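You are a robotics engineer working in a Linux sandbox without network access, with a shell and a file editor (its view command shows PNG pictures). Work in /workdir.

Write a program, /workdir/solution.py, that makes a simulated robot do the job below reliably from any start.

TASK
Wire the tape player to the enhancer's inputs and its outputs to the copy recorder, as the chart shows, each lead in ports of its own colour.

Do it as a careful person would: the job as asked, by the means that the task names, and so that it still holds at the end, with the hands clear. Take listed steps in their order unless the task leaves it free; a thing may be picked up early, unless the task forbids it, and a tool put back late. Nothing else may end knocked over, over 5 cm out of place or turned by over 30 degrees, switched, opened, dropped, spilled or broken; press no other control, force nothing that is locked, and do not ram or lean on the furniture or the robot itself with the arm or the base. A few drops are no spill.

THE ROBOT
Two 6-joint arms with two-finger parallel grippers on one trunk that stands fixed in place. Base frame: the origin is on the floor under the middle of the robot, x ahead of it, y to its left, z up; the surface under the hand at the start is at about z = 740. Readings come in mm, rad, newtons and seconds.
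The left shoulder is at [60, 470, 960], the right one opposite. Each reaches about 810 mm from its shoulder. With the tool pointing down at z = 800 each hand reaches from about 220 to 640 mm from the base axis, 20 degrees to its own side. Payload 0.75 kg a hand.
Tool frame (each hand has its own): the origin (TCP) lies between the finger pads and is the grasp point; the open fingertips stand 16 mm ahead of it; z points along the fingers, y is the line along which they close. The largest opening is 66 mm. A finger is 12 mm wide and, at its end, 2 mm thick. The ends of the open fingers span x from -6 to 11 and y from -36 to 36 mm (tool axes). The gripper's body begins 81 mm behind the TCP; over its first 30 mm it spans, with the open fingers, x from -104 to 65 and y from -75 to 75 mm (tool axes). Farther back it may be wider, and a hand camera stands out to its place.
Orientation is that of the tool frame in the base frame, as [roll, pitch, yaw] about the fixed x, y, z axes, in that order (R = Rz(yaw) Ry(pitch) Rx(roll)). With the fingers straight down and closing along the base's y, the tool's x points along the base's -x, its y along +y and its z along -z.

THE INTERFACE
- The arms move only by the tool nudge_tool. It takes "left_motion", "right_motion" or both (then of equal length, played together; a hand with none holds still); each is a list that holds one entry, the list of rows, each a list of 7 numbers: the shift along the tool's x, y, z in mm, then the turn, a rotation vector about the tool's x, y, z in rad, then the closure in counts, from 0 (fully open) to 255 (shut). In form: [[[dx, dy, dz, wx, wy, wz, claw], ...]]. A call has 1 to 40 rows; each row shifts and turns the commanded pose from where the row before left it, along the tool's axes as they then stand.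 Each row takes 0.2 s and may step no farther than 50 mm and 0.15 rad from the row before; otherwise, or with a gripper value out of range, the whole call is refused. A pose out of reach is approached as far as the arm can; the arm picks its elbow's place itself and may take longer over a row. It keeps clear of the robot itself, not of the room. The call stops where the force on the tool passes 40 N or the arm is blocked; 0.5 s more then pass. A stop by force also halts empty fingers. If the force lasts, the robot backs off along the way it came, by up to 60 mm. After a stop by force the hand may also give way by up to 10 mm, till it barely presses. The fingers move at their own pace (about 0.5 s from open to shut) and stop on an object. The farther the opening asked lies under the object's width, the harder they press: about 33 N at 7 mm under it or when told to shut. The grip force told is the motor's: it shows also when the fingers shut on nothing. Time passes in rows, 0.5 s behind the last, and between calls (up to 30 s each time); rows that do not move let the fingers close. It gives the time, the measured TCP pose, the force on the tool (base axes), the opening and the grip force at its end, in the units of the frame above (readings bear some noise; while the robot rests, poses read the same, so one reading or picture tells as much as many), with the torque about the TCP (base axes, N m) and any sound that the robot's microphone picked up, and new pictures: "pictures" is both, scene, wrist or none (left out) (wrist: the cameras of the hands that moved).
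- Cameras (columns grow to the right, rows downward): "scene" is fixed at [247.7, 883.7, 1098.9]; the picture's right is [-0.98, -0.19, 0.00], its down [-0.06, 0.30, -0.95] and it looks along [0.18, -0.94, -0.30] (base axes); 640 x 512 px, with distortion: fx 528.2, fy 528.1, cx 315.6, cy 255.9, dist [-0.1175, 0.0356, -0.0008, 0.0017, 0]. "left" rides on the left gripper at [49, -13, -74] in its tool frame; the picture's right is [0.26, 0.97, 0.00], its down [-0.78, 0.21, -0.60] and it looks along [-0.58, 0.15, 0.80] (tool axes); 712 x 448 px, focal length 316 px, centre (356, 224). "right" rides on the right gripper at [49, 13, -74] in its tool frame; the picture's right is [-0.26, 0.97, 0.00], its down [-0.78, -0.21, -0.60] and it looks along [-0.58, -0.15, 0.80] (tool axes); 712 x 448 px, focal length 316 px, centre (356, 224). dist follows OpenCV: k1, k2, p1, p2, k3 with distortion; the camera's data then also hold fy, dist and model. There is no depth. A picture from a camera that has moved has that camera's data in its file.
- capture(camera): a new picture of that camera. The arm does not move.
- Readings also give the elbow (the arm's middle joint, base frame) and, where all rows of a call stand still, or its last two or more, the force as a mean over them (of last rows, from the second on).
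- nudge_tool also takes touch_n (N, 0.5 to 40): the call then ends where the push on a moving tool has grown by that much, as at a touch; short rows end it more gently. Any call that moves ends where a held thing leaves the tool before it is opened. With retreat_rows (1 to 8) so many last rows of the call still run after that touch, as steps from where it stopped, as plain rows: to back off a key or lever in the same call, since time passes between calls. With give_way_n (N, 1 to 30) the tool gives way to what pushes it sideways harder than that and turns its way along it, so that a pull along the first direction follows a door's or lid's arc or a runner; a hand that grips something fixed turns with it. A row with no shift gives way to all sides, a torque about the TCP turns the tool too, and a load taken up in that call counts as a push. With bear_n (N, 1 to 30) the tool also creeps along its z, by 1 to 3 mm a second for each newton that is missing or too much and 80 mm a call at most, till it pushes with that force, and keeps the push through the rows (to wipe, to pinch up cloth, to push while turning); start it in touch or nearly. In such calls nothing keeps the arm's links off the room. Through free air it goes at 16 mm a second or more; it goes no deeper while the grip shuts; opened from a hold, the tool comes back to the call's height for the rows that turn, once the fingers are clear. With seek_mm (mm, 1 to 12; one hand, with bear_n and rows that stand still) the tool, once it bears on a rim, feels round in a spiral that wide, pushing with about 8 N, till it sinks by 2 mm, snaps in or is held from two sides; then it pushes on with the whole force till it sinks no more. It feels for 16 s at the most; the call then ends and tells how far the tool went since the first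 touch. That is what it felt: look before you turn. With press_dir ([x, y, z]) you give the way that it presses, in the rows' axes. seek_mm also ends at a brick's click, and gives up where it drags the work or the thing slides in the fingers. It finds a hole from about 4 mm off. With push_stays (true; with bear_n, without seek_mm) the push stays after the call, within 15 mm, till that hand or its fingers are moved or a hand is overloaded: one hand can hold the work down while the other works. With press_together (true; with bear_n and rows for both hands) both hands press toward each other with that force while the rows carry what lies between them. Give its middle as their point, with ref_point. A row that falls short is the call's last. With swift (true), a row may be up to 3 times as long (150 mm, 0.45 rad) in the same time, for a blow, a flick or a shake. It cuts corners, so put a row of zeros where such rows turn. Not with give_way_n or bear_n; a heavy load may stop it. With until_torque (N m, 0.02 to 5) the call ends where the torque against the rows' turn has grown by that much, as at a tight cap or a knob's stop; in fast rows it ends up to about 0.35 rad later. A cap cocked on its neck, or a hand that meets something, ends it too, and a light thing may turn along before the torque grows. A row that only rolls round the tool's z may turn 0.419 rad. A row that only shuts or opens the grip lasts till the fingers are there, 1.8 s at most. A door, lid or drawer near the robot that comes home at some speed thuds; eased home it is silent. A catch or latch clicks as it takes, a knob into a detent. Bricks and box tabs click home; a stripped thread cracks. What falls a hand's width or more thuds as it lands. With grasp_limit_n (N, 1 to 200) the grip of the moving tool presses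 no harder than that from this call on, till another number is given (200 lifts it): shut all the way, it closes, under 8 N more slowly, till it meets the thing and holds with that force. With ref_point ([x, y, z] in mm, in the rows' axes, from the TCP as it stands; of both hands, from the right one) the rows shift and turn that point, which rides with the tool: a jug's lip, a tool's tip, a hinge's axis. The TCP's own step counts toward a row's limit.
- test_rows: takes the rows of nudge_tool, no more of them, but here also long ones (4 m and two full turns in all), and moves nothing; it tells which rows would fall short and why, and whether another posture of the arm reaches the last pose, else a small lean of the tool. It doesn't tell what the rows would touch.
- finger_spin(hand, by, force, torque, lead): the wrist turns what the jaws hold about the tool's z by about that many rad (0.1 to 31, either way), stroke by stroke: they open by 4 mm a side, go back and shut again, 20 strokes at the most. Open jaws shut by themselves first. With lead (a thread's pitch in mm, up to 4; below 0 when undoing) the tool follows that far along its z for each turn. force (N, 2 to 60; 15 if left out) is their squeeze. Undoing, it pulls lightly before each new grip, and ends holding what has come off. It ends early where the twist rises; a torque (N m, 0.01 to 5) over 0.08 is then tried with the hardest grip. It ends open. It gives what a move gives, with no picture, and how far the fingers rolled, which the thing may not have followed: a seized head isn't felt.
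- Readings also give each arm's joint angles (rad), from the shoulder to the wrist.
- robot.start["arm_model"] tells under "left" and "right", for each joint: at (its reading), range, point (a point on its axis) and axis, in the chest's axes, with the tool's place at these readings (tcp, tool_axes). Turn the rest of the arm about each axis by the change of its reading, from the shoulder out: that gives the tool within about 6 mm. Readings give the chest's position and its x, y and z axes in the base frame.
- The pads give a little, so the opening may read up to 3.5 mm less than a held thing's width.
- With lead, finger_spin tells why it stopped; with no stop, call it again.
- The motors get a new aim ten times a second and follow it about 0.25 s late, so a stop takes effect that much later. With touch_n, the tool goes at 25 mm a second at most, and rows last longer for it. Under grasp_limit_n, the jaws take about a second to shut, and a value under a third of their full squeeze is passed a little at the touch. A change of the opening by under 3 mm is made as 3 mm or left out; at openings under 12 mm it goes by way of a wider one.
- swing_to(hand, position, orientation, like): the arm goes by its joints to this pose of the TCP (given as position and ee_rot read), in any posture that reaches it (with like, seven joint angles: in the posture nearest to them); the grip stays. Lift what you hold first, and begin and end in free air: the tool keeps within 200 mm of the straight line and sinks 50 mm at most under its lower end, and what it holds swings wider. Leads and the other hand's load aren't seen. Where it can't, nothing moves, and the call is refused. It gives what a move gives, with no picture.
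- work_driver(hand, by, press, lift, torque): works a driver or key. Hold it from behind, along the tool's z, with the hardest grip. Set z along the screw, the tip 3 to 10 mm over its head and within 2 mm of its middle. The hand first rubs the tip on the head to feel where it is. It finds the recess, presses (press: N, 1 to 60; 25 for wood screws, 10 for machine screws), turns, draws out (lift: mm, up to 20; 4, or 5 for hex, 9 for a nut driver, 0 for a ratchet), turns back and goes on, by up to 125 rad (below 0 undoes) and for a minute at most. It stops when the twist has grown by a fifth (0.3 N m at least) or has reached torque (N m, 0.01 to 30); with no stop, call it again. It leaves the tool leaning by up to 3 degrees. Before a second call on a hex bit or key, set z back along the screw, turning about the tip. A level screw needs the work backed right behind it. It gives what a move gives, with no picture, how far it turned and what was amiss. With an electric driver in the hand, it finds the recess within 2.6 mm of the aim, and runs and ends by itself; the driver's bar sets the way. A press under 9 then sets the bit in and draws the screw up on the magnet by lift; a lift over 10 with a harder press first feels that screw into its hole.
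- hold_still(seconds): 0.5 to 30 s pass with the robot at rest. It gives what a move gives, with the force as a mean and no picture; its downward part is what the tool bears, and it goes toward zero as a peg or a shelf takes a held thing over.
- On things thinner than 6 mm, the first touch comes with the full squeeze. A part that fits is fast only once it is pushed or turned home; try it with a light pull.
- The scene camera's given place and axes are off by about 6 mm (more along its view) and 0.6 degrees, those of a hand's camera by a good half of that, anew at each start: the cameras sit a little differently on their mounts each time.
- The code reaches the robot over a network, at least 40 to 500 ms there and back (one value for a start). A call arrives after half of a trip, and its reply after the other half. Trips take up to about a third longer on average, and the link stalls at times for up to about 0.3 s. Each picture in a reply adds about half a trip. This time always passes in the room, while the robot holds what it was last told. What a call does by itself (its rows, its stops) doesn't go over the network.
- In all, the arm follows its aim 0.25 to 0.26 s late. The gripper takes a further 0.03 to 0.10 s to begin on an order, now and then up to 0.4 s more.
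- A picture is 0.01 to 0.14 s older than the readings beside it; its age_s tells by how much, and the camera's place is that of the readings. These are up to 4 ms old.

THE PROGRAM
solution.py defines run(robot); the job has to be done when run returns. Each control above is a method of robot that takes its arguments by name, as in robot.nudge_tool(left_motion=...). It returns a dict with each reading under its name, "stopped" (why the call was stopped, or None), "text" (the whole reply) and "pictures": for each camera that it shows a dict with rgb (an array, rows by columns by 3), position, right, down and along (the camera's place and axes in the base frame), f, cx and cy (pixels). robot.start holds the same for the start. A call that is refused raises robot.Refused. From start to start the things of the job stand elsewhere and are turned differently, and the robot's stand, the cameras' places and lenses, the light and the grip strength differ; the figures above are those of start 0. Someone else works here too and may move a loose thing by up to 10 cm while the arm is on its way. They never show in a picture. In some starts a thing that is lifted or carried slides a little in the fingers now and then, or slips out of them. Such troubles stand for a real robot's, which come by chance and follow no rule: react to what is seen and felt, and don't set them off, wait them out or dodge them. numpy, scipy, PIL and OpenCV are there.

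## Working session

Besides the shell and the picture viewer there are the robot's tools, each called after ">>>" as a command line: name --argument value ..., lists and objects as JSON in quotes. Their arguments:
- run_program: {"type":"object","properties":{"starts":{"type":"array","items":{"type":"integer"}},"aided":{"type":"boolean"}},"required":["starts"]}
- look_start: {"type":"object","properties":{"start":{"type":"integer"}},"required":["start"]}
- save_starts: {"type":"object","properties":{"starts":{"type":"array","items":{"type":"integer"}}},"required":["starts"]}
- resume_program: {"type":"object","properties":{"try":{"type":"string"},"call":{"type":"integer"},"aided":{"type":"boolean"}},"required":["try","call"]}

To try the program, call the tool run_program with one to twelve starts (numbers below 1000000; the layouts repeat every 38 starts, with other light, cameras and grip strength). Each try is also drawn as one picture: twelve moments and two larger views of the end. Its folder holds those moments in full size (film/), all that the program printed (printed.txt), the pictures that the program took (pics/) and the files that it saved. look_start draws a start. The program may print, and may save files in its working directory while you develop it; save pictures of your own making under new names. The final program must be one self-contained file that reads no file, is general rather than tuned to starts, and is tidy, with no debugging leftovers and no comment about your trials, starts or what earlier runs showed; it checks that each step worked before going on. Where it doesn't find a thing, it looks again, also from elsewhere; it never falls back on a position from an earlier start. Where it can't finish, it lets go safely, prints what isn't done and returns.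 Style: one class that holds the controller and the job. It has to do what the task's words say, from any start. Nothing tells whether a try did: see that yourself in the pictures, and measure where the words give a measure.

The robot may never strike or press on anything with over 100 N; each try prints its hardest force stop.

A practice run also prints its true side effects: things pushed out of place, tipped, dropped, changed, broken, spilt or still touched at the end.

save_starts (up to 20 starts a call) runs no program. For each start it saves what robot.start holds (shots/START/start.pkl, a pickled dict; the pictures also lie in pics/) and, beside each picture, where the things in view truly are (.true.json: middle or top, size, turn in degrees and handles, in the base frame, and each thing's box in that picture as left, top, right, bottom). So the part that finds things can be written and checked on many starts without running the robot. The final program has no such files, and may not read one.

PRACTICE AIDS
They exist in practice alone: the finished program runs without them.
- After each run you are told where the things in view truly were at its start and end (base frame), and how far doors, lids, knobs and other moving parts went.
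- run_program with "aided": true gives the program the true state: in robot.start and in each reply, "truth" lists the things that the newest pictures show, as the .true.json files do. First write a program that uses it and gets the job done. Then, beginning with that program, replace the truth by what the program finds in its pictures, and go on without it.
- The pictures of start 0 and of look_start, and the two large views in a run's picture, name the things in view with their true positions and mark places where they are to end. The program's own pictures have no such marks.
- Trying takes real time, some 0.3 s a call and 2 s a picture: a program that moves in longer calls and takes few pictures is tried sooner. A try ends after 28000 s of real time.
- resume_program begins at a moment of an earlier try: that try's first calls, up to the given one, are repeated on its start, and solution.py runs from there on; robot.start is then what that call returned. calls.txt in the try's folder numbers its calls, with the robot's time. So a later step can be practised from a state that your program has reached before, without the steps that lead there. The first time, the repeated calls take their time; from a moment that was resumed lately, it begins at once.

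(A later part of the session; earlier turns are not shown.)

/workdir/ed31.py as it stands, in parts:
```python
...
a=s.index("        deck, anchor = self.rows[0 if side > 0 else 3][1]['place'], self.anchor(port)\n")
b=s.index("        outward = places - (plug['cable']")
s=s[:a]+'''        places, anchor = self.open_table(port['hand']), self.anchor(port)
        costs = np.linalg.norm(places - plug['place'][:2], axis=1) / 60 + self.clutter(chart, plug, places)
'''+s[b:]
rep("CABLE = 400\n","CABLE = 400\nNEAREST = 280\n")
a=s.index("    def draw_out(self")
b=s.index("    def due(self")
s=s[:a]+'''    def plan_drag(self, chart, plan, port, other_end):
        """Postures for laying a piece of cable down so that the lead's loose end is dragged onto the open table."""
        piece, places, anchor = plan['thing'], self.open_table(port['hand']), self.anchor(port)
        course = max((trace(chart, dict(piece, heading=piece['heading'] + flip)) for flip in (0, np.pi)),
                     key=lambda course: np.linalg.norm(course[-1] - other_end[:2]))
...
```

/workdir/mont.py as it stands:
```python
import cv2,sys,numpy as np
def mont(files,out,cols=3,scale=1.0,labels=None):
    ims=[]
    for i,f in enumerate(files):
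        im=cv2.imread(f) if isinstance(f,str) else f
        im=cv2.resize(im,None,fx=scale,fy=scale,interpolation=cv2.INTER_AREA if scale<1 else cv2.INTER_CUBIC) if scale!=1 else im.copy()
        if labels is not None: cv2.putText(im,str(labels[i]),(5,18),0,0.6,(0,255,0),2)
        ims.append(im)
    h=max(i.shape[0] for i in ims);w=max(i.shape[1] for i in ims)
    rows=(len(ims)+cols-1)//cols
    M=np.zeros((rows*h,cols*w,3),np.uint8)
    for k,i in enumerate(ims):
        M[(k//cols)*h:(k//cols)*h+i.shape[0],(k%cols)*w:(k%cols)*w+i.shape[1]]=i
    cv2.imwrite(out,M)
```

>>> run_program --starts '[162,163,164,165,166,167,168,169,170,171,172,173]'

```text
start 162: the program ran to its end; ended at 1199 s after 612 calls; force stops 0; side effects: none; picture: runs/062_start162/film.png
truly, at the start (base frame, mm): red lead middle [258.0, 114.0, 742.0]; red plug middle [241.0, 287.0, 746.0], turned 170.0 degrees; red plug middle [261.0, -61.0, 746.0], turned 172.0 degrees; yellow lead middle [371.0, 137.0, 743.0]; yellow plug middle [361.0, 305.0, 746.0], turned 161.0 degrees; yellow plug middle [371.0, -32.0, 746.0], turned -177.0 degrees; white lead middle [417.0, 69.0, 743.0]; white plug middle [407.0, 248.0, 747.0], turned -179.0 degrees; white plug middle [422.0, -110.0, 746.0], turned 173.0 degrees; white lead middle [274.0, -316.0, 742.0]; white plug middle [306.0, -144.0, 746.0], turned -2.0 degrees; white plug middle [229.0, -483.0, 746.0], turned -1.0 degrees; red lead middle [356.0, -314.0, 742.0]; red plug middle [364.0, -139.0, 746.0], turned 11.0 degrees; red plug middle [338.0, -486.0, 746.0], turned 8.0 degrees; yellow lead middle [443.0, -375.0, 742.0]
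truly, at the end (base frame, mm): red lead middle [460.0, 2.0, 815.0]; red plug middle [482.0, 109.0, 790.0], turned -89.0 degrees; red plug middle [507.0, -119.0, 801.0], turned -85.0 degrees; yellow lead middle [467.0, 63.0, 809.0]; yellow plug middle [485.0, 199.0, 790.0], turned 86.0 degrees; yellow plug middle [503.0, -74.0, 801.0], turned 157.0 degrees; white lead middle [465.0, 63.0, 807.0]; white plug middle [483.0, 155.0, 790.0], turned 87.0 degrees; white plug middle [499.0, -30.0, 801.0], turned 168.0 degrees; white lead middle [469.0, -374.0, 823.0]; white plug middle [519.0, -269.0, 801.0], turned -13.0 degrees; white plug middle [487.0, -485.0, 790.0], turned -90.0 degrees; red lead middle [475.0, -310.0, 808.0]; red plug middle [516.0, -224.0, 801.0], turned -14.0 degrees; red plug middle [487.0, -395.0, 790.0], turned 90.0 degrees; yellow lead middle [470.0, -312.0, 807.0]

start 163: the program ran to its end; ended at 879 s after 514 calls; force stops 0; side effects: none; picture: runs/062_start163/film.png
truly, at the start (base frame, mm): red lead middle [297.0, 277.0, 742.0]; red plug middle [306.0, 450.0, 746.0], turned 162.0 degrees; red plug middle [274.0, 103.0, 746.0], turned 163.0 degrees; yellow lead middle [394.0, 300.0, 742.0]; yellow plug middle [408.0, 472.0, 746.0], turned 157.0 degrees; yellow plug middle [365.0, 127.0, 746.0], turned 162.0 degrees; white lead middle [458.0, 250.0, 742.0]; white plug middle [480.0, 421.0, 746.0], turned 152.0 degrees; white plug middle [418.0, 79.0, 746.0], turned 161.0 degrees; white lead middle [341.0, -133.0, 742.0]; white plug middle [321.0, 41.0, 746.0], turned 16.0 degrees; white plug middle [347.0, -306.0, 746.0], turned 16.0 degrees; red lead middle [389.0, -156.0, 742.0]; red plug middle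 [370.0, 18.0, 746.0], turned 16.0 degrees; red plug middle [393.0, -330.0, 746.0], turned 16.0 degrees; yellow lead middle [481.0, -170.0, 742.0]
truly, at the end (base frame, mm): red lead middle [531.0, 201.0, 813.0]; red plug middle [529.0, 312.0, 790.0], turned 93.0 degrees; red plug middle [583.0, 96.0, 801.0], turned 179.0 degrees; yellow lead middle [523.0, 267.0, 807.0]; yellow plug middle [522.0, 402.0, 790.0], turned 93.0 degrees; yellow plug middle [580.0, 141.0, 801.0], turned -173.0 degrees; white lead middle [536.0, 262.0, 819.0]; white plug middle [526.0, 357.0, 790.0], turned 93.0 degrees; white plug middle [578.0, 186.0, 801.0], turned -157.0 degrees; white lead middle [532.0, -163.0, 818.0]; white plug middle [590.0, -54.0, 801.0], turned 3.0 degrees; white plug middle [534.0, -278.0, 790.0], turned 92.0 degrees; red lead middle [531.0, -100.0, 809.0]; red plug middle [588.0, -9.0, 801.0], turned -6.0 degrees; red plug middle [531.0, -188.0, 790.0], turned 92.0 degrees; yellow lead middle [528.0, -97.0, 808.0]

start 164: the program ran to its end; ended at 1111 s after 658 calls; force stops 0; side effects: none; picture: runs/062_start164/film.png
truly, at the start (base frame, mm): red lead middle [315.0, 158.0, 742.0]; red plug middle [321.0, 332.0, 746.0], turned 163.0 degrees; red plug middle [295.0, -15.0, 746.0], turned 164.0 degrees; yellow lead middle [420.0, 182.0, 742.0]; yellow plug middle [403.0, 354.0, 746.0], turned 167.0 degrees; yellow plug middle [422.0, 6.0, 746.0], turned 172.0 degrees; white lead middle [529.0, 176.0, 742.0]; white plug middle [524.0, 349.0, 746.0], turned 161.0 degrees; white plug middle [517.0, 1.0, 746.0], turned 171.0 degrees; white lead middle [353.0, -218.0, 742.0]; white plug middle [379.0, -46.0, 746.0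], turned 1.0 degrees; white plug middle [314.0, -387.0, 746.0], turned 1.0 degrees; red lead middle [430.0, -295.0, 742.0]; red plug middle [418.0, -121.0, 746.0], turned 14.0 degrees; red plug middle [428.0, -469.0, 746.0], turned 14.0 degrees; yellow lead middle [506.0, -312.0, 742.0]
truly, at the end (base frame, mm): red lead middle [524.0, 31.0, 801.0]; red plug middle [537.0, 165.0, 790.0], turned 100.0 degrees; red plug middle [605.0, -54.0, 801.0], turned 173.0 degrees; yellow lead middle [533.0, 120.0, 807.0]; yellow plug middle [537.0, 255.0, 790.0], turned 90.0 degrees; yellow plug middle [606.0, -9.0, 801.0], turned 176.0 degrees; white lead middle [530.0, 165.0, 802.0]; white plug middle [537.0, 210.0, 790.0], turned 90.0 degrees; white plug middle [607.0, 36.0, 801.0], turned -173.0 degrees; white lead middle [535.0, -295.0, 809.0]; white plug middle [602.0, -204.0, 801.0], turned -7.0 degrees; white plug middle [529.0, -419.0, 790.0], turned 84.0 degrees; red lead middle [549.0, -245.0, 822.0]; red plug middle [603.0, -159.0, 801.0], turned -19.0 degrees; red plug middle [533.0, -330.0, 790.0], turned 87.0 degrees; yellow lead middle [531.0, -286.0, 807.0]

start 165: the program ran to its end; ended at 1179 s after 643 calls; force stops 0; side effects: none; picture: runs/062_start165/film.png
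truly, at the start (base frame, mm): red lead middle [267.0, 151.0, 742.0]; red plug middle [261.0, 324.0, 746.0], turned 166.0 degrees; red plug middle [259.0, -24.0, 746.0], turned 168.0 degrees; yellow lead middle [313.0, 121.0, 743.0]; yellow plug middle [300.0, 292.0, 746.0], turned 138.0 degrees; yellow plug middle [309.0, -56.0, 746.0], turned 171.0 degrees; white lead middle [355.0, 182.0, 743.0]; white plug middle [336.0, 353.0, 746.0], turned 160.0 degrees; white plug middle [354.0, 6.0, 746.0], turned 175.0 degrees; white lead middle [245.0, -355.0, 743.0]; white plug middle [229.0, -183.0, 747.0], turned -7.0 degrees; white plug middle [253.0, -526.0, 746.0], turned 16.0 degrees; red lead middle [276.0, -281.0, 743.0]; red plug middle [281.0, -451.0, 747.0], turned -15.0 degrees; yellow lead middle [347.0, -315.0, 742.0]; yellow plug middle [354.0, -140.0, 746.0], turned 11.0 degrees
truly, at the end (base frame, mm): red lead middle [421.0, 55.0, 815.0]; red plug middle [437.0, 165.0, 790.0], turned 88.0 degrees; red plug middle [464.0, -52.0, 801.0], turned -168.0 degrees; yellow lead middle [423.0, 129.0, 808.0]; yellow plug middle [437.0, 255.0, 790.0], turned 89.0 degrees; yellow plug middle [467.0, -7.0, 801.0], turned -76.0 degrees; white lead middle [427.0, 124.0, 811.0]; white plug middle [437.0, 210.0, 790.0], turned 85.0 degrees; white plug middle [470.0, 38.0, 801.0], turned 171.0 degrees; white lead middle [410.0, -316.0, 815.0]; white plug middle [453.0, -202.0, 801.0], turned 3.0 degrees; white plug middle [418.0, -436.0, 790.0], turned 85.0 degrees; red lead middle [418.0, -251.0, 805.0]; red plug middle [456.0, -157.0, 801.0], turned -5.0 degrees; red plug middle [427.0, -346.0, 790.0], turned 85.0 degrees; yellow lead middle [412.0, -247.0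, 815.0]

start 166: the program ran to its end; ended at 1183 s after 684 calls; force stops 0; side effects: none; picture: runs/062_start166/film.png
truly, at the start (base frame, mm): red lead middle [341.0, 193.0, 742.0]; red plug middle [354.0, 365.0, 746.0], turned 158.0 degrees; red plug middle [318.0, 21.0, 747.0], turned -95.0 degrees; yellow lead middle [349.0, 47.0, 742.0]; yellow plug middle [392.0, 214.0, 746.0], turned 147.0 degrees; yellow plug middle [291.0, -119.0, 746.0], turned 153.0 degrees; white lead middle [469.0, 114.0, 742.0]; white plug middle [491.0, 286.0, 746.0], turned 152.0 degrees; white plug middle [431.0, -57.0, 746.0], turned 162.0 degrees; white lead middle [347.0, -323.0, 742.0]; white plug middle [350.0, -148.0, 746.0], turned 8.0 degrees; white plug middle [330.0, -495.0, 746.0], turned 9.0 degrees; red lead middle [426.0, -304.0, 742.0]; red plug middle [391.0, -139.0, 746.0], turned 45.0 degrees; red plug middle [509.0, -466.0, 746.0], turned 35.0 degrees; yellow lead middle [494.0, -227.0, 742.0]
truly, at the end (base frame, mm): red lead middle [531.0, 52.0, 812.0]; red plug middle [521.0, 163.0, 790.0], turned 94.0 degrees; red plug middle [585.0, -51.0, 801.0], turned 153.0 degrees; yellow lead middle [508.0, 120.0, 803.0]; yellow plug middle [515.0, 253.0, 790.0], turned 94.0 degrees; yellow plug middle [589.0, -6.0, 801.0], turned -179.0 degrees; white lead middle [535.0, 116.0, 813.0]; white plug middle [518.0, 208.0, 790.0], turned 93.0 degrees; white plug middle [594.0, 38.0, 801.0], turned 175.0 degrees; white lead middle [526.0, -314.0, 809.0]; white plug middle [534.0, -429.0, 790.0], turned 92.0 degrees; red lead middle [523.0, -252.0, 805.0]; red plug middle [575.0, -156.0, 801.0], turned -7.0 degrees; yellow lead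 middle [520.0, -246.0, 805.0]; yellow plug middle [579.0, -111.0, 801.0], turned -2.0 degrees; yellow plug middle [532.0, -384.0, 790.0], turned 92.0 degrees

start 167: the program ran to its end; ended at 985 s after 582 calls; force stops 0; side effects: none; picture: runs/062_start167/film.png
truly, at the start (base frame, mm): red lead middle [259.0, 89.0, 742.0]; red plug middle [255.0, 262.0, 746.0], turned 166.0 degrees; red plug middle [250.0, -86.0, 746.0], turned 168.0 degrees; yellow lead middle [410.0, 154.0, 744.0]; yellow plug middle [342.0, 312.0, 746.0], turned -171.0 degrees; yellow plug middle [455.0, -16.0, 746.0], turned 32.0 degrees; white lead middle [370.0, 110.0, 743.0]; white plug middle [390.0, 281.0, 747.0], turned 176.0 degrees; white plug middle [331.0, -62.0, 746.0], turned 163.0 degrees; white lead middle [310.0, -343.0, 742.0]; white plug middle [308.0, -173.0, 746.0], turned 8.0 degrees; white plug middle [312.0, -514.0, 746.0], turned 16.0 degrees; red lead middle [364.0, -338.0, 742.0]; red plug middle [368.0, -151.0, 746.0], turned 38.0 degrees; red plug middle [366.0, -519.0, 746.0], turned 21.0 degrees; yellow lead middle [423.0, -276.0, 744.0]
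truly, at the end (base frame, mm): red lead middle [476.0, 54.0, 813.0]; red plug middle [468.0, 170.0, 790.0], turned 84.0 degrees; red plug middle [533.0, -60.0, 801.0], turned 162.0 degrees; yellow lead middle [462.0, 124.0, 807.0]; yellow plug middle [476.0, 260.0, 790.0], turned 85.0 degrees; yellow plug middle [533.0, -15.0, 801.0], turned 172.0 degrees; white lead middle [483.0, 120.0, 815.0]; white plug middle [472.0, 215.0, 790.0], turned 85.0 degrees; white plug middle [533.0, 30.0, 801.0], turned 172.0 degrees; white lead middle [477.0, -321.0, 802.0]; white plug middle [533.0, -210.0, 801.0], turned -10.0 degrees; white plug middle [487.0, -435.0, 790.0], turned 90.0 degrees; red lead middle [484.0, -258.0, 810.0]; red plug middle [533.0, -165.0, 801.0], turned -6.0 degrees; red plug middle [487.0, -345.0, 790.0], turned 90.0 degrees; yellow lead middle [481.0, -254.0, 808.0]

start 168: the program ran to its end; ended at 979 s after 583 calls; force stops 0; side effects: none; picture: runs/062_start168/film.png
truly, at the start (base frame, mm): red lead middle [263.0, 70.0, 742.0]; red plug middle [284.0, 242.0, 746.0], turned 157.0 degrees; red plug middle [227.0, -101.0, 746.0], turned 159.0 degrees; yellow lead middle [380.0, 156.0, 743.0]; yellow plug middle [396.0, 328.0, 746.0], turned 154.0 degrees; yellow plug middle [348.0, -16.0, 746.0], turned 172.0 degrees; white lead middle [425.0, 77.0, 743.0]; white plug middle [448.0, 246.0, 747.0], turned 173.0 degrees; white plug middle [384.0, -92.0, 746.0], turned 160.0 degrees; white lead middle [265.0, -290.0, 742.0]; white plug middle [273.0, -115.0, 746.0], turned 6.0 degrees; white plug middle [243.0, -462.0, 746.0], turned 7.0 degrees; red lead middle [355.0, -285.0, 742.0]; red plug middle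 [333.0, -111.0, 746.0], turned 17.0 degrees; red plug middle [363.0, -458.0, 746.0], turned 17.0 degrees; yellow lead middle [448.0, -368.0, 742.0]
truly, at the end (base frame, mm): red lead middle [469.0, -5.0, 810.0]; red plug middle [470.0, 111.0, 790.0], turned 88.0 degrees; red plug middle [515.0, -115.0, 801.0], turned 148.0 degrees; yellow lead middle [466.0, 65.0, 806.0]; yellow plug middle [469.0, 200.0, 790.0], turned 89.0 degrees; yellow plug middle [519.0, -70.0, 801.0], turned 174.0 degrees; white lead middle [479.0, 58.0, 812.0]; white plug middle [469.0, 156.0, 790.0], turned 90.0 degrees; white plug middle [522.0, -25.0, 801.0], turned 175.0 degrees; white lead middle [463.0, -372.0, 821.0]; white plug middle [505.0, -265.0, 801.0], turned -10.0 degrees; white plug middle [487.0, -485.0, 790.0], turned -90.0 degrees; red lead middle [472.0, -309.0, 809.0]; red plug middle [508.0, -220.0, 801.0], turned -12.0 degrees; red plug middle [487.0, -395.0, 790.0], turned 90.0 degrees; yellow lead middle [469.0, -307.0, 808.0]

start 169: the program ran to its end; ended at 1027 s after 614 calls; force stops 0; side effects: none; picture: runs/062_start169/film.png
truly, at the start (base frame, mm): red lead middle [239.0, 69.0, 742.0]; red plug middle [241.0, 240.0, 746.0], turned 160.0 degrees; red plug middle [222.0, -105.0, 746.0], turned 165.0 degrees; yellow lead middle [324.0, 152.0, 742.0]; yellow plug middle [361.0, 313.0, 746.0], turned 147.0 degrees; yellow plug middle [278.0, -8.0, 746.0], turned 155.0 degrees; white lead middle [437.0, 56.0, 742.0]; white plug middle [402.0, 225.0, 746.0], turned 170.0 degrees; white plug middle [456.0, -118.0, 746.0], turned -180.0 degrees; white lead middle [284.0, -290.0, 742.0]; white plug middle [292.0,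 -116.0, 746.0], turned 7.0 degrees; white plug middle [262.0, -462.0, 746.0], turned 7.0 degrees; red lead middle [339.0, -264.0, 742.0]; red plug middle [355.0, -92.0, 746.0], turned 9.0 degrees; red plug middle [320.0, -438.0, 746.0], turned 8.0 degrees; yellow lead middle [428.0, -353.0, 742.0]
truly, at the end (base frame, mm): red lead middle [469.0, 51.0, 816.0]; red plug middle [458.0, 163.0, 790.0], turned 87.0 degrees; red plug middle [533.0, -60.0, 801.0], turned 168.0 degrees; yellow lead middle [468.0, 118.0, 818.0]; yellow plug middle [461.0, 253.0, 790.0], turned 89.0 degrees; yellow plug middle [533.0, -15.0, 801.0], turned 178.0 degrees; white lead middle [471.0, 114.0, 812.0]; white plug middle [459.0, 208.0, 790.0], turned 88.0 degrees; white plug middle [533.0, 30.0, 801.0], turned 179.0 degrees; white lead middle [480.0, -324.0, 798.0]; white plug middle [533.0, -210.0, 801.0], turned -25.0 degrees; white plug middle [487.0, -435.0, 790.0], turned 90.0 degrees; red lead middle [484.0, -256.0, 812.0]; red plug middle [533.0, -165.0, 801.0], turned -4.0 degrees; red plug middle [487.0, -345.0, 790.0], turned 90.0 degrees; yellow lead middle [481.0, -254.0, 812.0]

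start 170: the program ran to its end; ended at 1183 s after 719 calls; force stops 0; side effects: none; picture: runs/062_start170/film.png
truly, at the start (base frame, mm): red lead middle [320.0, 254.0, 748.0]; red plug middle [338.0, 431.0, 746.0], turned 175.0 degrees; red plug middle [319.0, 83.0, 747.0], turned -167.0 degrees; yellow lead middle [347.0, 176.0, 742.0]; yellow plug middle [332.0, 349.0, 746.0], turned 160.0 degrees; yellow plug middle [347.0, 1.0, 746.0], turned 171.0 degrees; white lead middle [466.0, 251.0, 742.0]; white plug middle [499.0, 421.0, 746.0], turned 148.0 degrees; white plug middle [415.0, 83.0, 746.0], turned 157.0 degrees; white lead middle [302.0, -303.0, 742.0]; white plug middle [287.0, -129.0, 746.0], turned 14.0 degrees; white plug middle [302.0, -476.0, 746.0], turned 15.0 degrees; red lead middle [256.0, -164.0, 742.0]; red plug middle [258.0, 11.0, 746.0], turned 10.0 degrees; red plug middle [241.0, -336.0, 746.0], turned 9.0 degrees; yellow lead middle [399.0, -245.0, 742.0]
truly, at the end (base frame, mm): red lead middle [454.0, 98.0, 816.0]; red plug middle [478.0, 211.0, 790.0], turned 87.0 degrees; red plug middle [508.0, -13.0, 801.0], turned -151.0 degrees; yellow lead middle [461.0, 169.0, 811.0]; yellow plug middle [482.0, 301.0, 790.0], turned 88.0 degrees; yellow plug middle [507.0, 32.0, 801.0], turned -79.0 degrees; white lead middle [467.0, 169.0, 811.0]; white plug middle [480.0, 256.0, 790.0], turned 87.0 degrees; white plug middle [506.0, 77.0, 801.0], turned 167.0 degrees; white lead middle [447.0, -258.0, 808.0]; white plug middle [512.0, -163.0, 801.0], turned -9.0 degrees; white plug middle [470.0, -377.0, 790.0], turned 86.0 degrees; red lead middle [475.0, -201.0, 808.0]; red plug middle [511.0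, -118.0, 801.0], turned -6.0 degrees; red plug middle [479.0, -287.0, 790.0], turned 87.0 degrees; yellow lead middle [464.0, -213.0, 805.0]

start 171: the program ran to its end; ended at 1003 s after 567 calls; force stops 0; side effects: none; picture: runs/062_start171/film.png
truly, at the start (base frame, mm): red lead middle [317.0, 133.0, 743.0]; red plug middle [377.0, 295.0, 746.0], turned 156.0 degrees; red plug middle [289.0, -34.0, 746.0], turned 179.0 degrees; yellow lead middle [344.0, 133.0, 743.0]; yellow plug middle [287.0, 295.0, 746.0], turned 178.0 degrees; yellow plug middle [376.0, -41.0, 746.0], turned 177.0 degrees; white lead middle [485.0, 107.0, 742.0]; white plug middle [457.0, 278.0, 746.0], turned 168.0 degrees; white plug middle [496.0, -68.0, 746.0], turned 178.0 degrees; white lead middle [339.0, -349.0, 742.0]; white plug middle [344.0, -176.0, 746.0], turned 2.0 degrees; white plug middle [325.0, -521.0, 746.0], turned 2.0 degrees; red lead middle [424.0, -304.0, 745.0]; red plug middle [377.0, -135.0, 746.0], turned 23.0 degrees; red plug middle [398.0, -473.0, 746.0], turned -8.0 degrees; yellow lead middle [437.0, -281.0, 743.0]
truly, at the end (base frame, mm): red lead middle [519.0, 55.0, 811.0]; red plug middle [516.0, 167.0, 790.0], turned 88.0 degrees; red plug middle [566.0, -56.0, 801.0], turned 153.0 degrees; yellow lead middle [509.0, 135.0, 807.0]; yellow plug middle [518.0, 257.0, 790.0], turned 88.0 degrees; yellow plug middle [567.0, -11.0, 801.0], turned -51.0 degrees; white lead middle [511.0, 116.0, 805.0]; white plug middle [517.0, 212.0, 790.0], turned 87.0 degrees; white plug middle [568.0, 34.0, 801.0], turned 157.0 degrees; white lead middle [512.0, -315.0, 811.0]; white plug middle [563.0, -206.0, 801.0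], turned -11.0 degrees; white plug middle [532.0, -428.0, 790.0], turned 88.0 degrees; red lead middle [525.0, -254.0, 803.0]; red plug middle [564.0, -161.0, 801.0], turned -7.0 degrees; red plug middle [535.0, -338.0, 790.0], turned 89.0 degrees; yellow lead middle [520.0, -249.0, 807.0]

start 172: the program ran to its end; ended at 1111 s after 685 calls; force stops 0; side effects: none; picture: runs/062_start172/film.png
truly, at the start (base frame, mm): red lead middle [351.0, 209.0, 742.0]; red plug middle [312.0, 378.0, 746.0], turned 177.0 degrees; red plug middle [376.0, 36.0, 746.0], turned 179.0 degrees; yellow lead middle [484.0, 34.0, 743.0]; yellow plug middle [431.0, 200.0, 746.0], turned -163.0 degrees; yellow plug middle [523.0, -138.0, 746.0], turned -175.0 degrees; white lead middle [460.0, 143.0, 742.0]; white plug middle [455.0, 316.0, 746.0], turned 161.0 degrees; white plug middle [449.0, -31.0, 746.0], turned 174.0 degrees; white lead middle [363.0, -250.0, 743.0]; white plug middle [371.0, -77.0, 746.0], turned 171.0 degrees; white plug middle [345.0, -421.0, 746.0], turned 8.0 degrees; red lead middle [313.0, -215.0, 743.0]; red plug middle [310.0, -41.0, 746.0], turned 8.0 degrees; red plug middle [294.0, -387.0, 746.0], turned 166.0 degrees; yellow lead middle [439.0, -307.0, 742.0]
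truly, at the end (base frame, mm): red lead middle [533.0, 55.0, 807.0]; red plug middle [522.0, 163.0, 790.0], turned 88.0 degrees; red plug middle [592.0, -51.0, 801.0], turned 150.0 degrees; yellow lead middle [530.0, 120.0, 807.0]; yellow plug middle [521.0, 253.0, 790.0], turned 91.0 degrees; yellow plug middle [590.0, -6.0, 801.0], turned 142.0 degrees; white lead middle [522.0, 112.0, 803.0]; white plug middle [521.0, 208.0, 790.0], turned 90.0 degrees; white plug middle [589.0, 39.0, 801.0], turned 169.0 degrees; white lead middle [519.0, -301.0, 810.0]; white plug middle [598.0, -201.0, 801.0], turned -17.0 degrees; white plug middle [522.0, -421.0, 790.0], turned 90.0 degrees; red lead middle [530.0, -243.0, 806.0]; red plug middle [596.0, -156.0, 801.0], turned -7.0 degrees; red plug middle [523.0, -331.0, 790.0], turned 89.0 degrees; yellow lead middle [526.0, -258.0, 808.0]

start 173: the program ran to its end; ended at 989 s after 598 calls; force stops 0; side effects: none; picture: runs/062_start173/film.png
truly, at the start (base frame, mm): red lead middle [275.0, 231.0, 742.0]; red plug middle [307.0, 401.0, 746.0], turned 154.0 degrees; red plug middle [228.0, 62.0, 746.0], turned 155.0 degrees; yellow lead middle [353.0, 212.0, 744.0]; yellow plug middle [343.0, 385.0, 746.0], turned 5.0 degrees; yellow plug middle [350.0, 37.0, 746.0], turned 170.0 degrees; white lead middle [402.0, 266.0, 742.0]; white plug middle [380.0, 438.0, 746.0], turned 162.0 degrees; white plug middle [406.0, 91.0, 746.0], turned 177.0 degrees; white lead middle [291.0, -255.0, 744.0]; white plug middle [276.0, -79.0, 746.0], turned 2.0 degrees; white plug middle [287.0, -428.0, 746.0], turned 10.0 degrees; red lead middle [326.0, -204.0, 743.0]; red plug middle [318.0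, -30.0, 746.0], turned 14.0 degrees; red plug middle [323.0, -378.0, 747.0], turned -2.0 degrees; yellow lead middle [418.0, -240.0, 742.0]
truly, at the end (base frame, mm): red lead middle [472.0, 153.0, 813.0]; red plug middle [487.0, 265.0, 790.0], turned 89.0 degrees; red plug middle [508.0, 44.0, 801.0], turned 179.0 degrees; yellow lead middle [473.0, 219.0, 808.0]; yellow plug middle [487.0, 355.0, 790.0], turned 89.0 degrees; yellow plug middle [515.0, 89.0, 801.0], turned 180.0 degrees; white lead middle [490.0, 216.0, 807.0]; white plug middle [487.0, 310.0, 790.0], turned 89.0 degrees; white plug middle [521.0, 133.0, 801.0], turned 178.0 degrees; white lead middle [452.0, -213.0, 804.0]; white plug middle [488.0, -105.0, 801.0], turned 5.0 degrees; white plug middle [487.0, -335.0, 790.0], turned 91.0 degrees; red lead middle [468.0, -153.0, 810.0]; red plug middle [494.0, -60.0, 801.0], turned 7.0 degrees; red plug middle [487.0, -245.0, 790.0], turned 90.0 degrees; yellow lead middle [464.0, -158.0, 810.0]
```

```bash
cd /workdir; cat runs/062_*/printed.txt | wc -c; cmp solution.py runs/062_start173/solution.py && echo same; python3 - <<'E'
import glob,cv2,json,numpy as np
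from mont import mont
for name,S in (('a',range(162,168)),('b',range(168,174))):
    ims=[];ids=[]
    for s in S:
        F=sorted(glob.glob(f'runs/062_start{s}/pics/*_right.png'),key=lambda f:int(f.split('/')[-1].split('_')[0]))
        for f in (F[-6],F[-3]):
            im=(255*(cv2.imread(f)/255.)**.7).astype('uint8')[:200,60:660]
            ims.append(im); ids.append(s)
    mont(ims,f'v/{name}.png',2,1.2,ids)
E
```

```text
0
same
```

View /workdir/v/a.png

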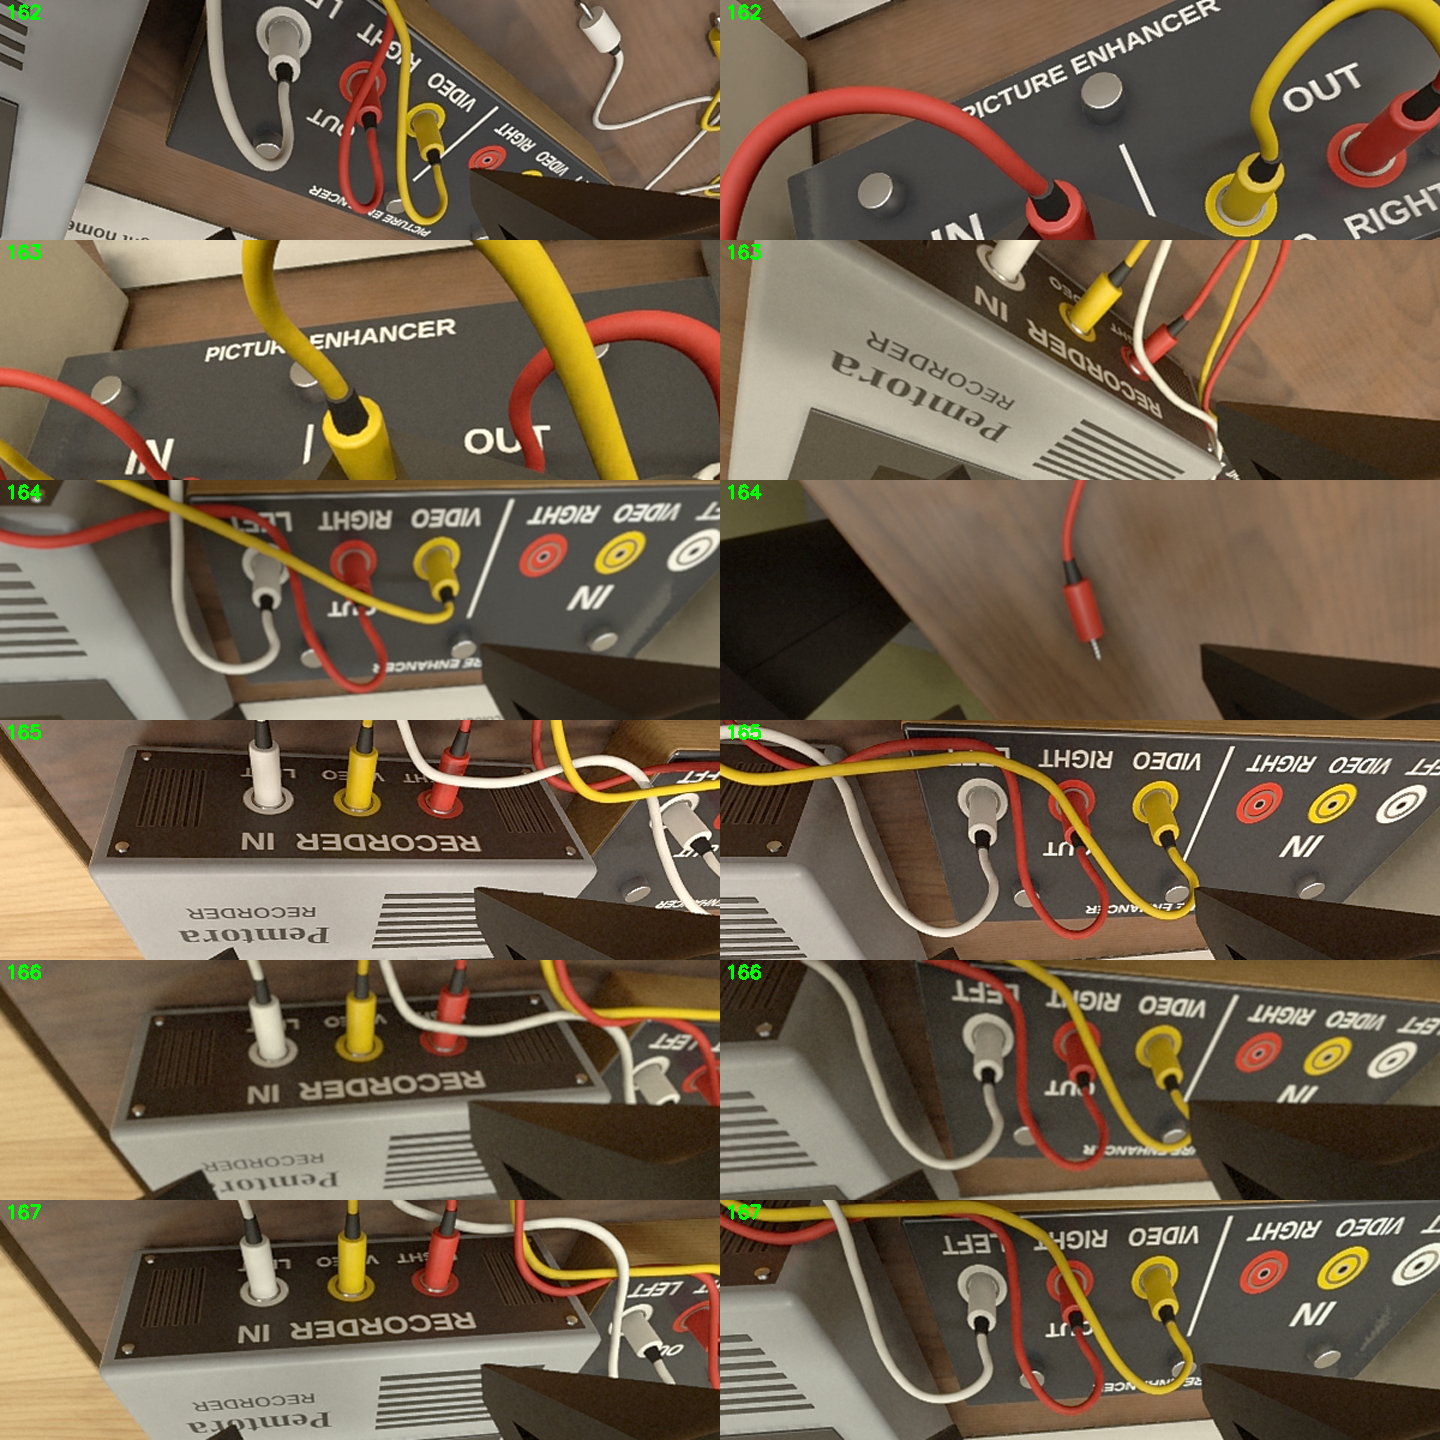

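View /workdir/v/b.png

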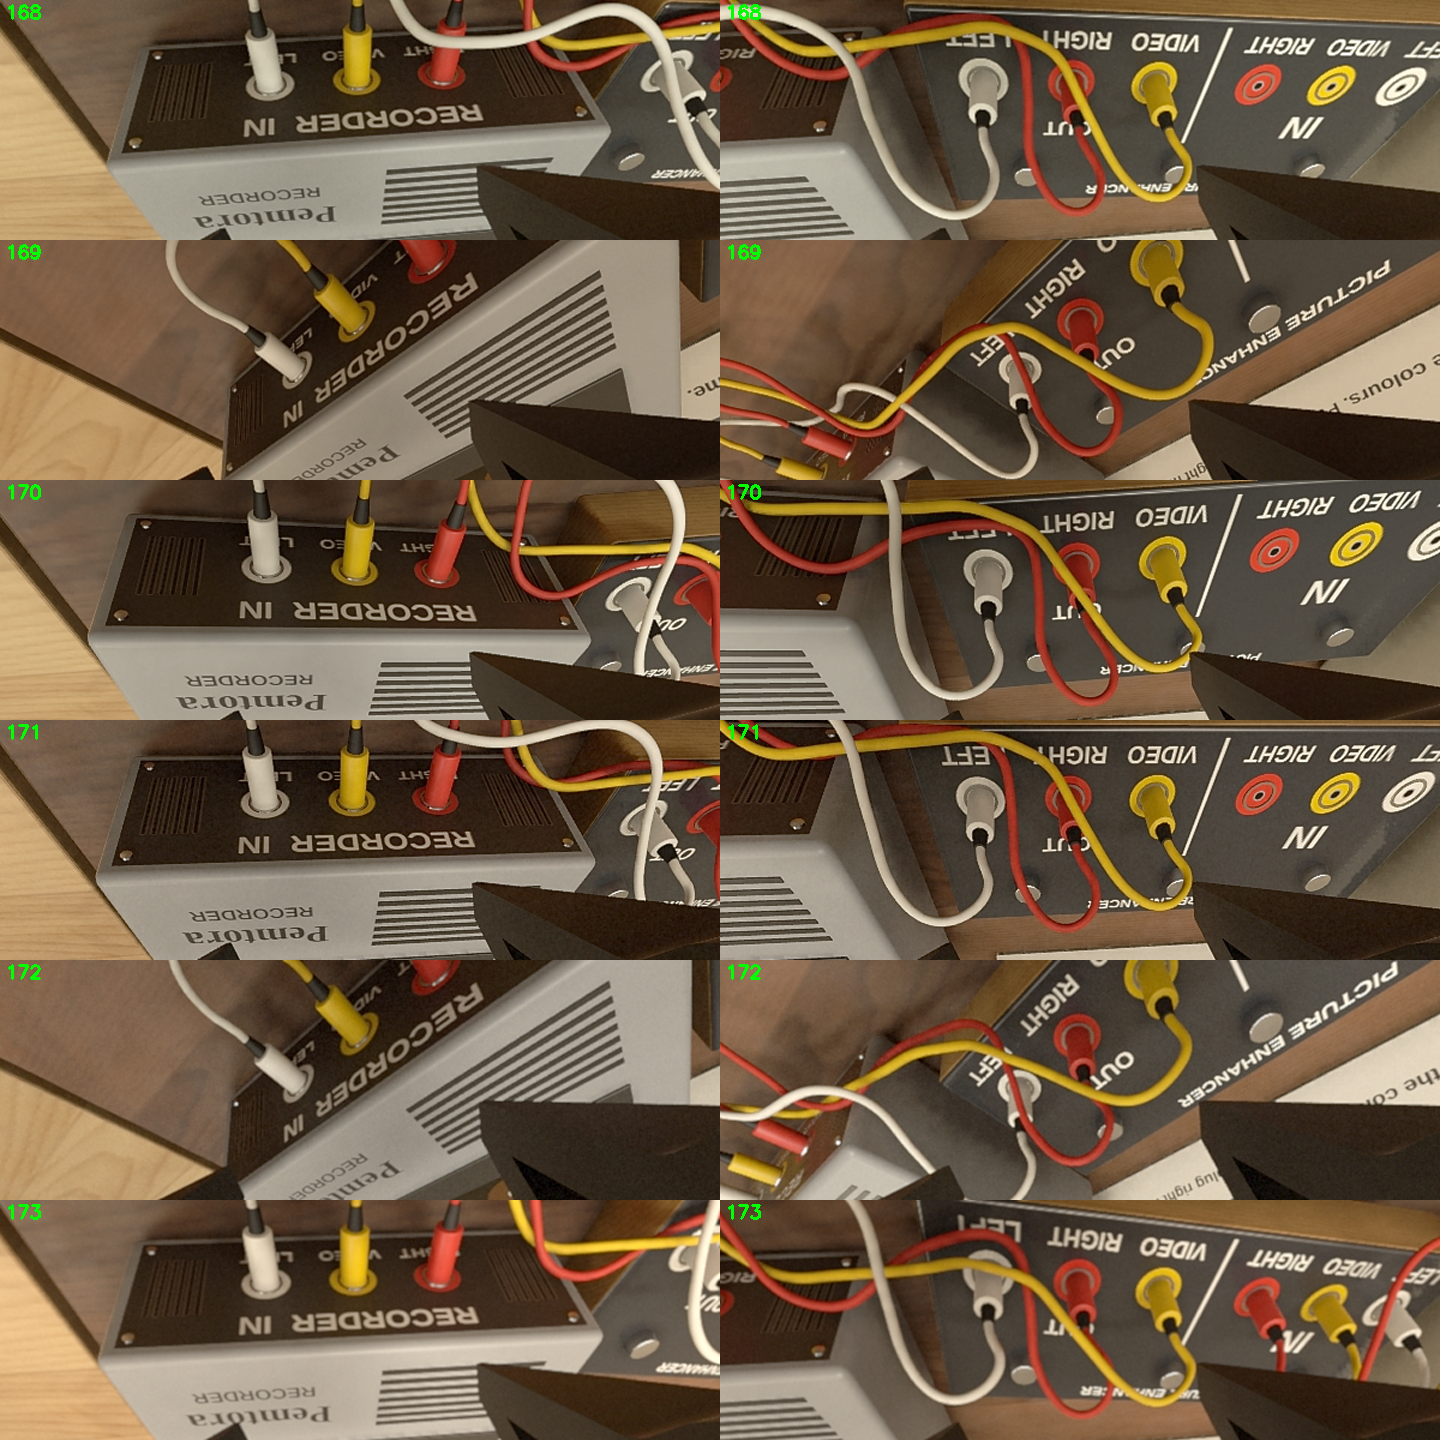

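```bash
cd /workdir; python3 - <<'E'
import glob,cv2,json,numpy as np
from mont import mont
ims=[];ids=[]
for s,ks in ((162,(-11,-10,-9)),(163,(-5,-2,-1)),(164,(-9,-8,-7))):
    F=sorted(glob.glob(f'runs/062_start{s}/pics/*_right.png'),key=lambda f:int(f.split('/')[-1].split('_')[0]))
    for k in ks:
        ims.append((255*(cv2.imread(F[k])/255.)**.7).astype('uint8')[:230,60:660]); ids.append(s)
mont(ims,'v/a.png',3,0.9,ids)
ims=[cv2.imread(sorted(glob.glob(f'runs/062_start{s}/film/*.png'))[-1]) for s in range(162,174)]
print(ims[0].shape)
mont(ims,'v/b.png',4,400/ims[0].shape[1],list(range(162,174)))
E
cmp solution.py old/final_v39.py && echo final; grep -n "open(\|pickle\|#" solution.py | head
```

```text
(400, 640, 3)
final
```

View /workdir/v/a.png

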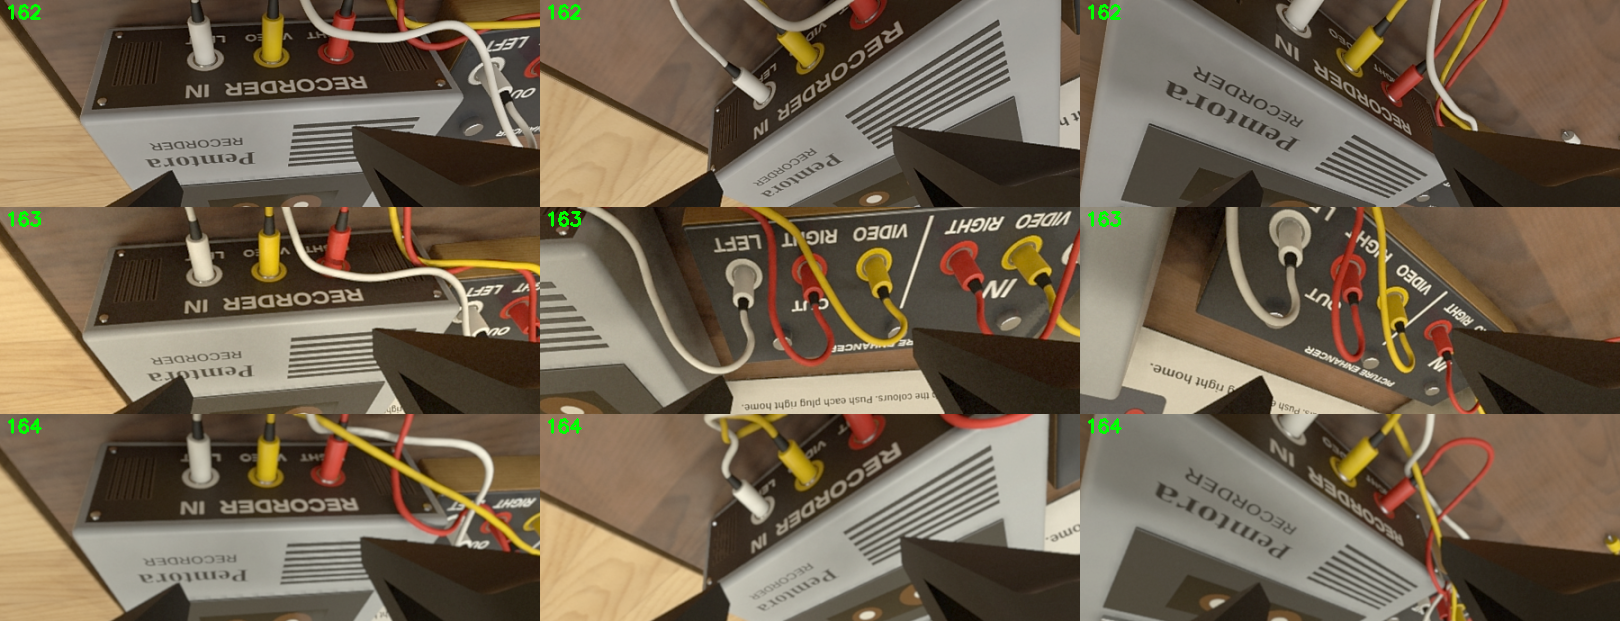

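View /workdir/v/b.png

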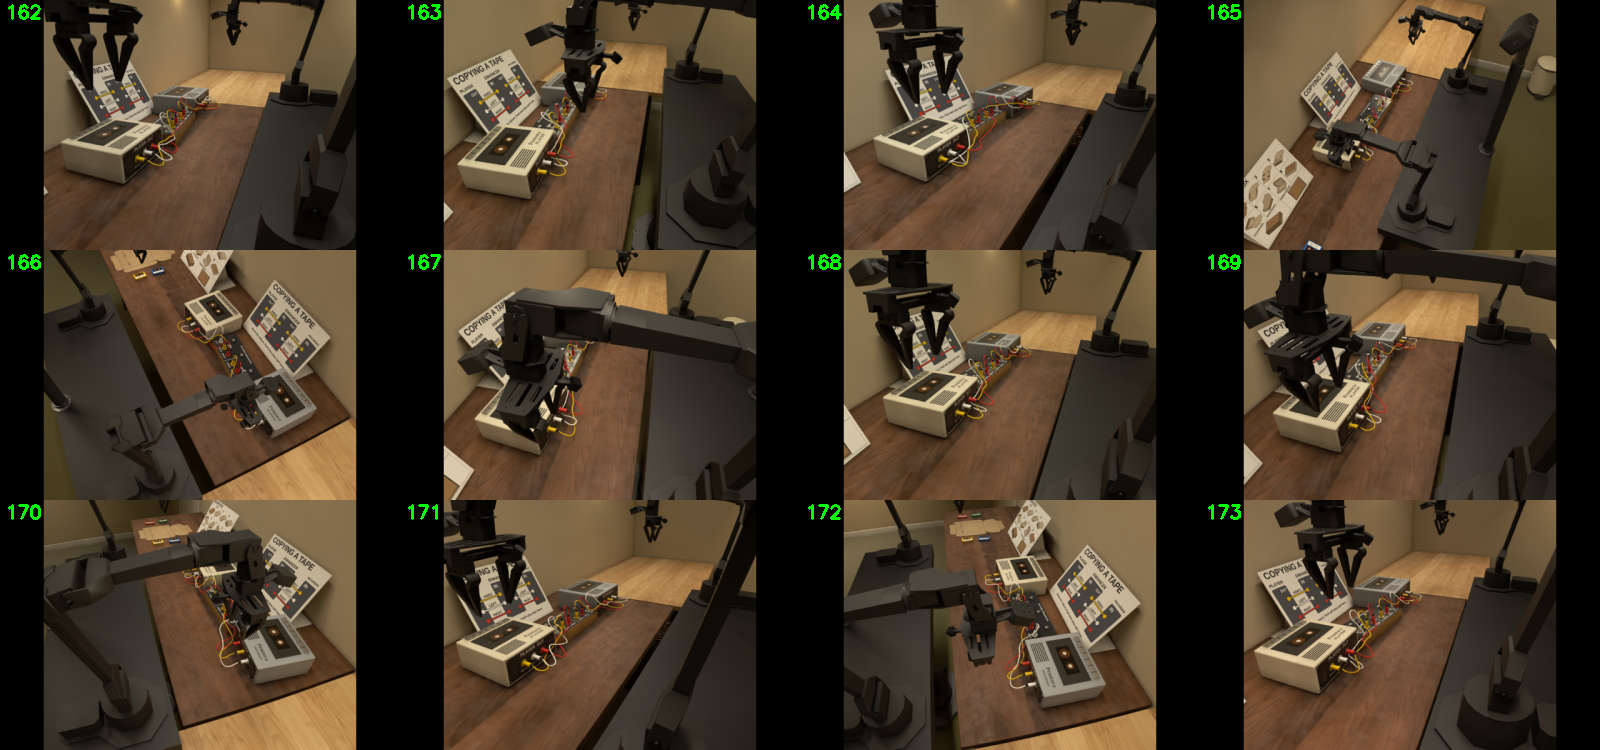

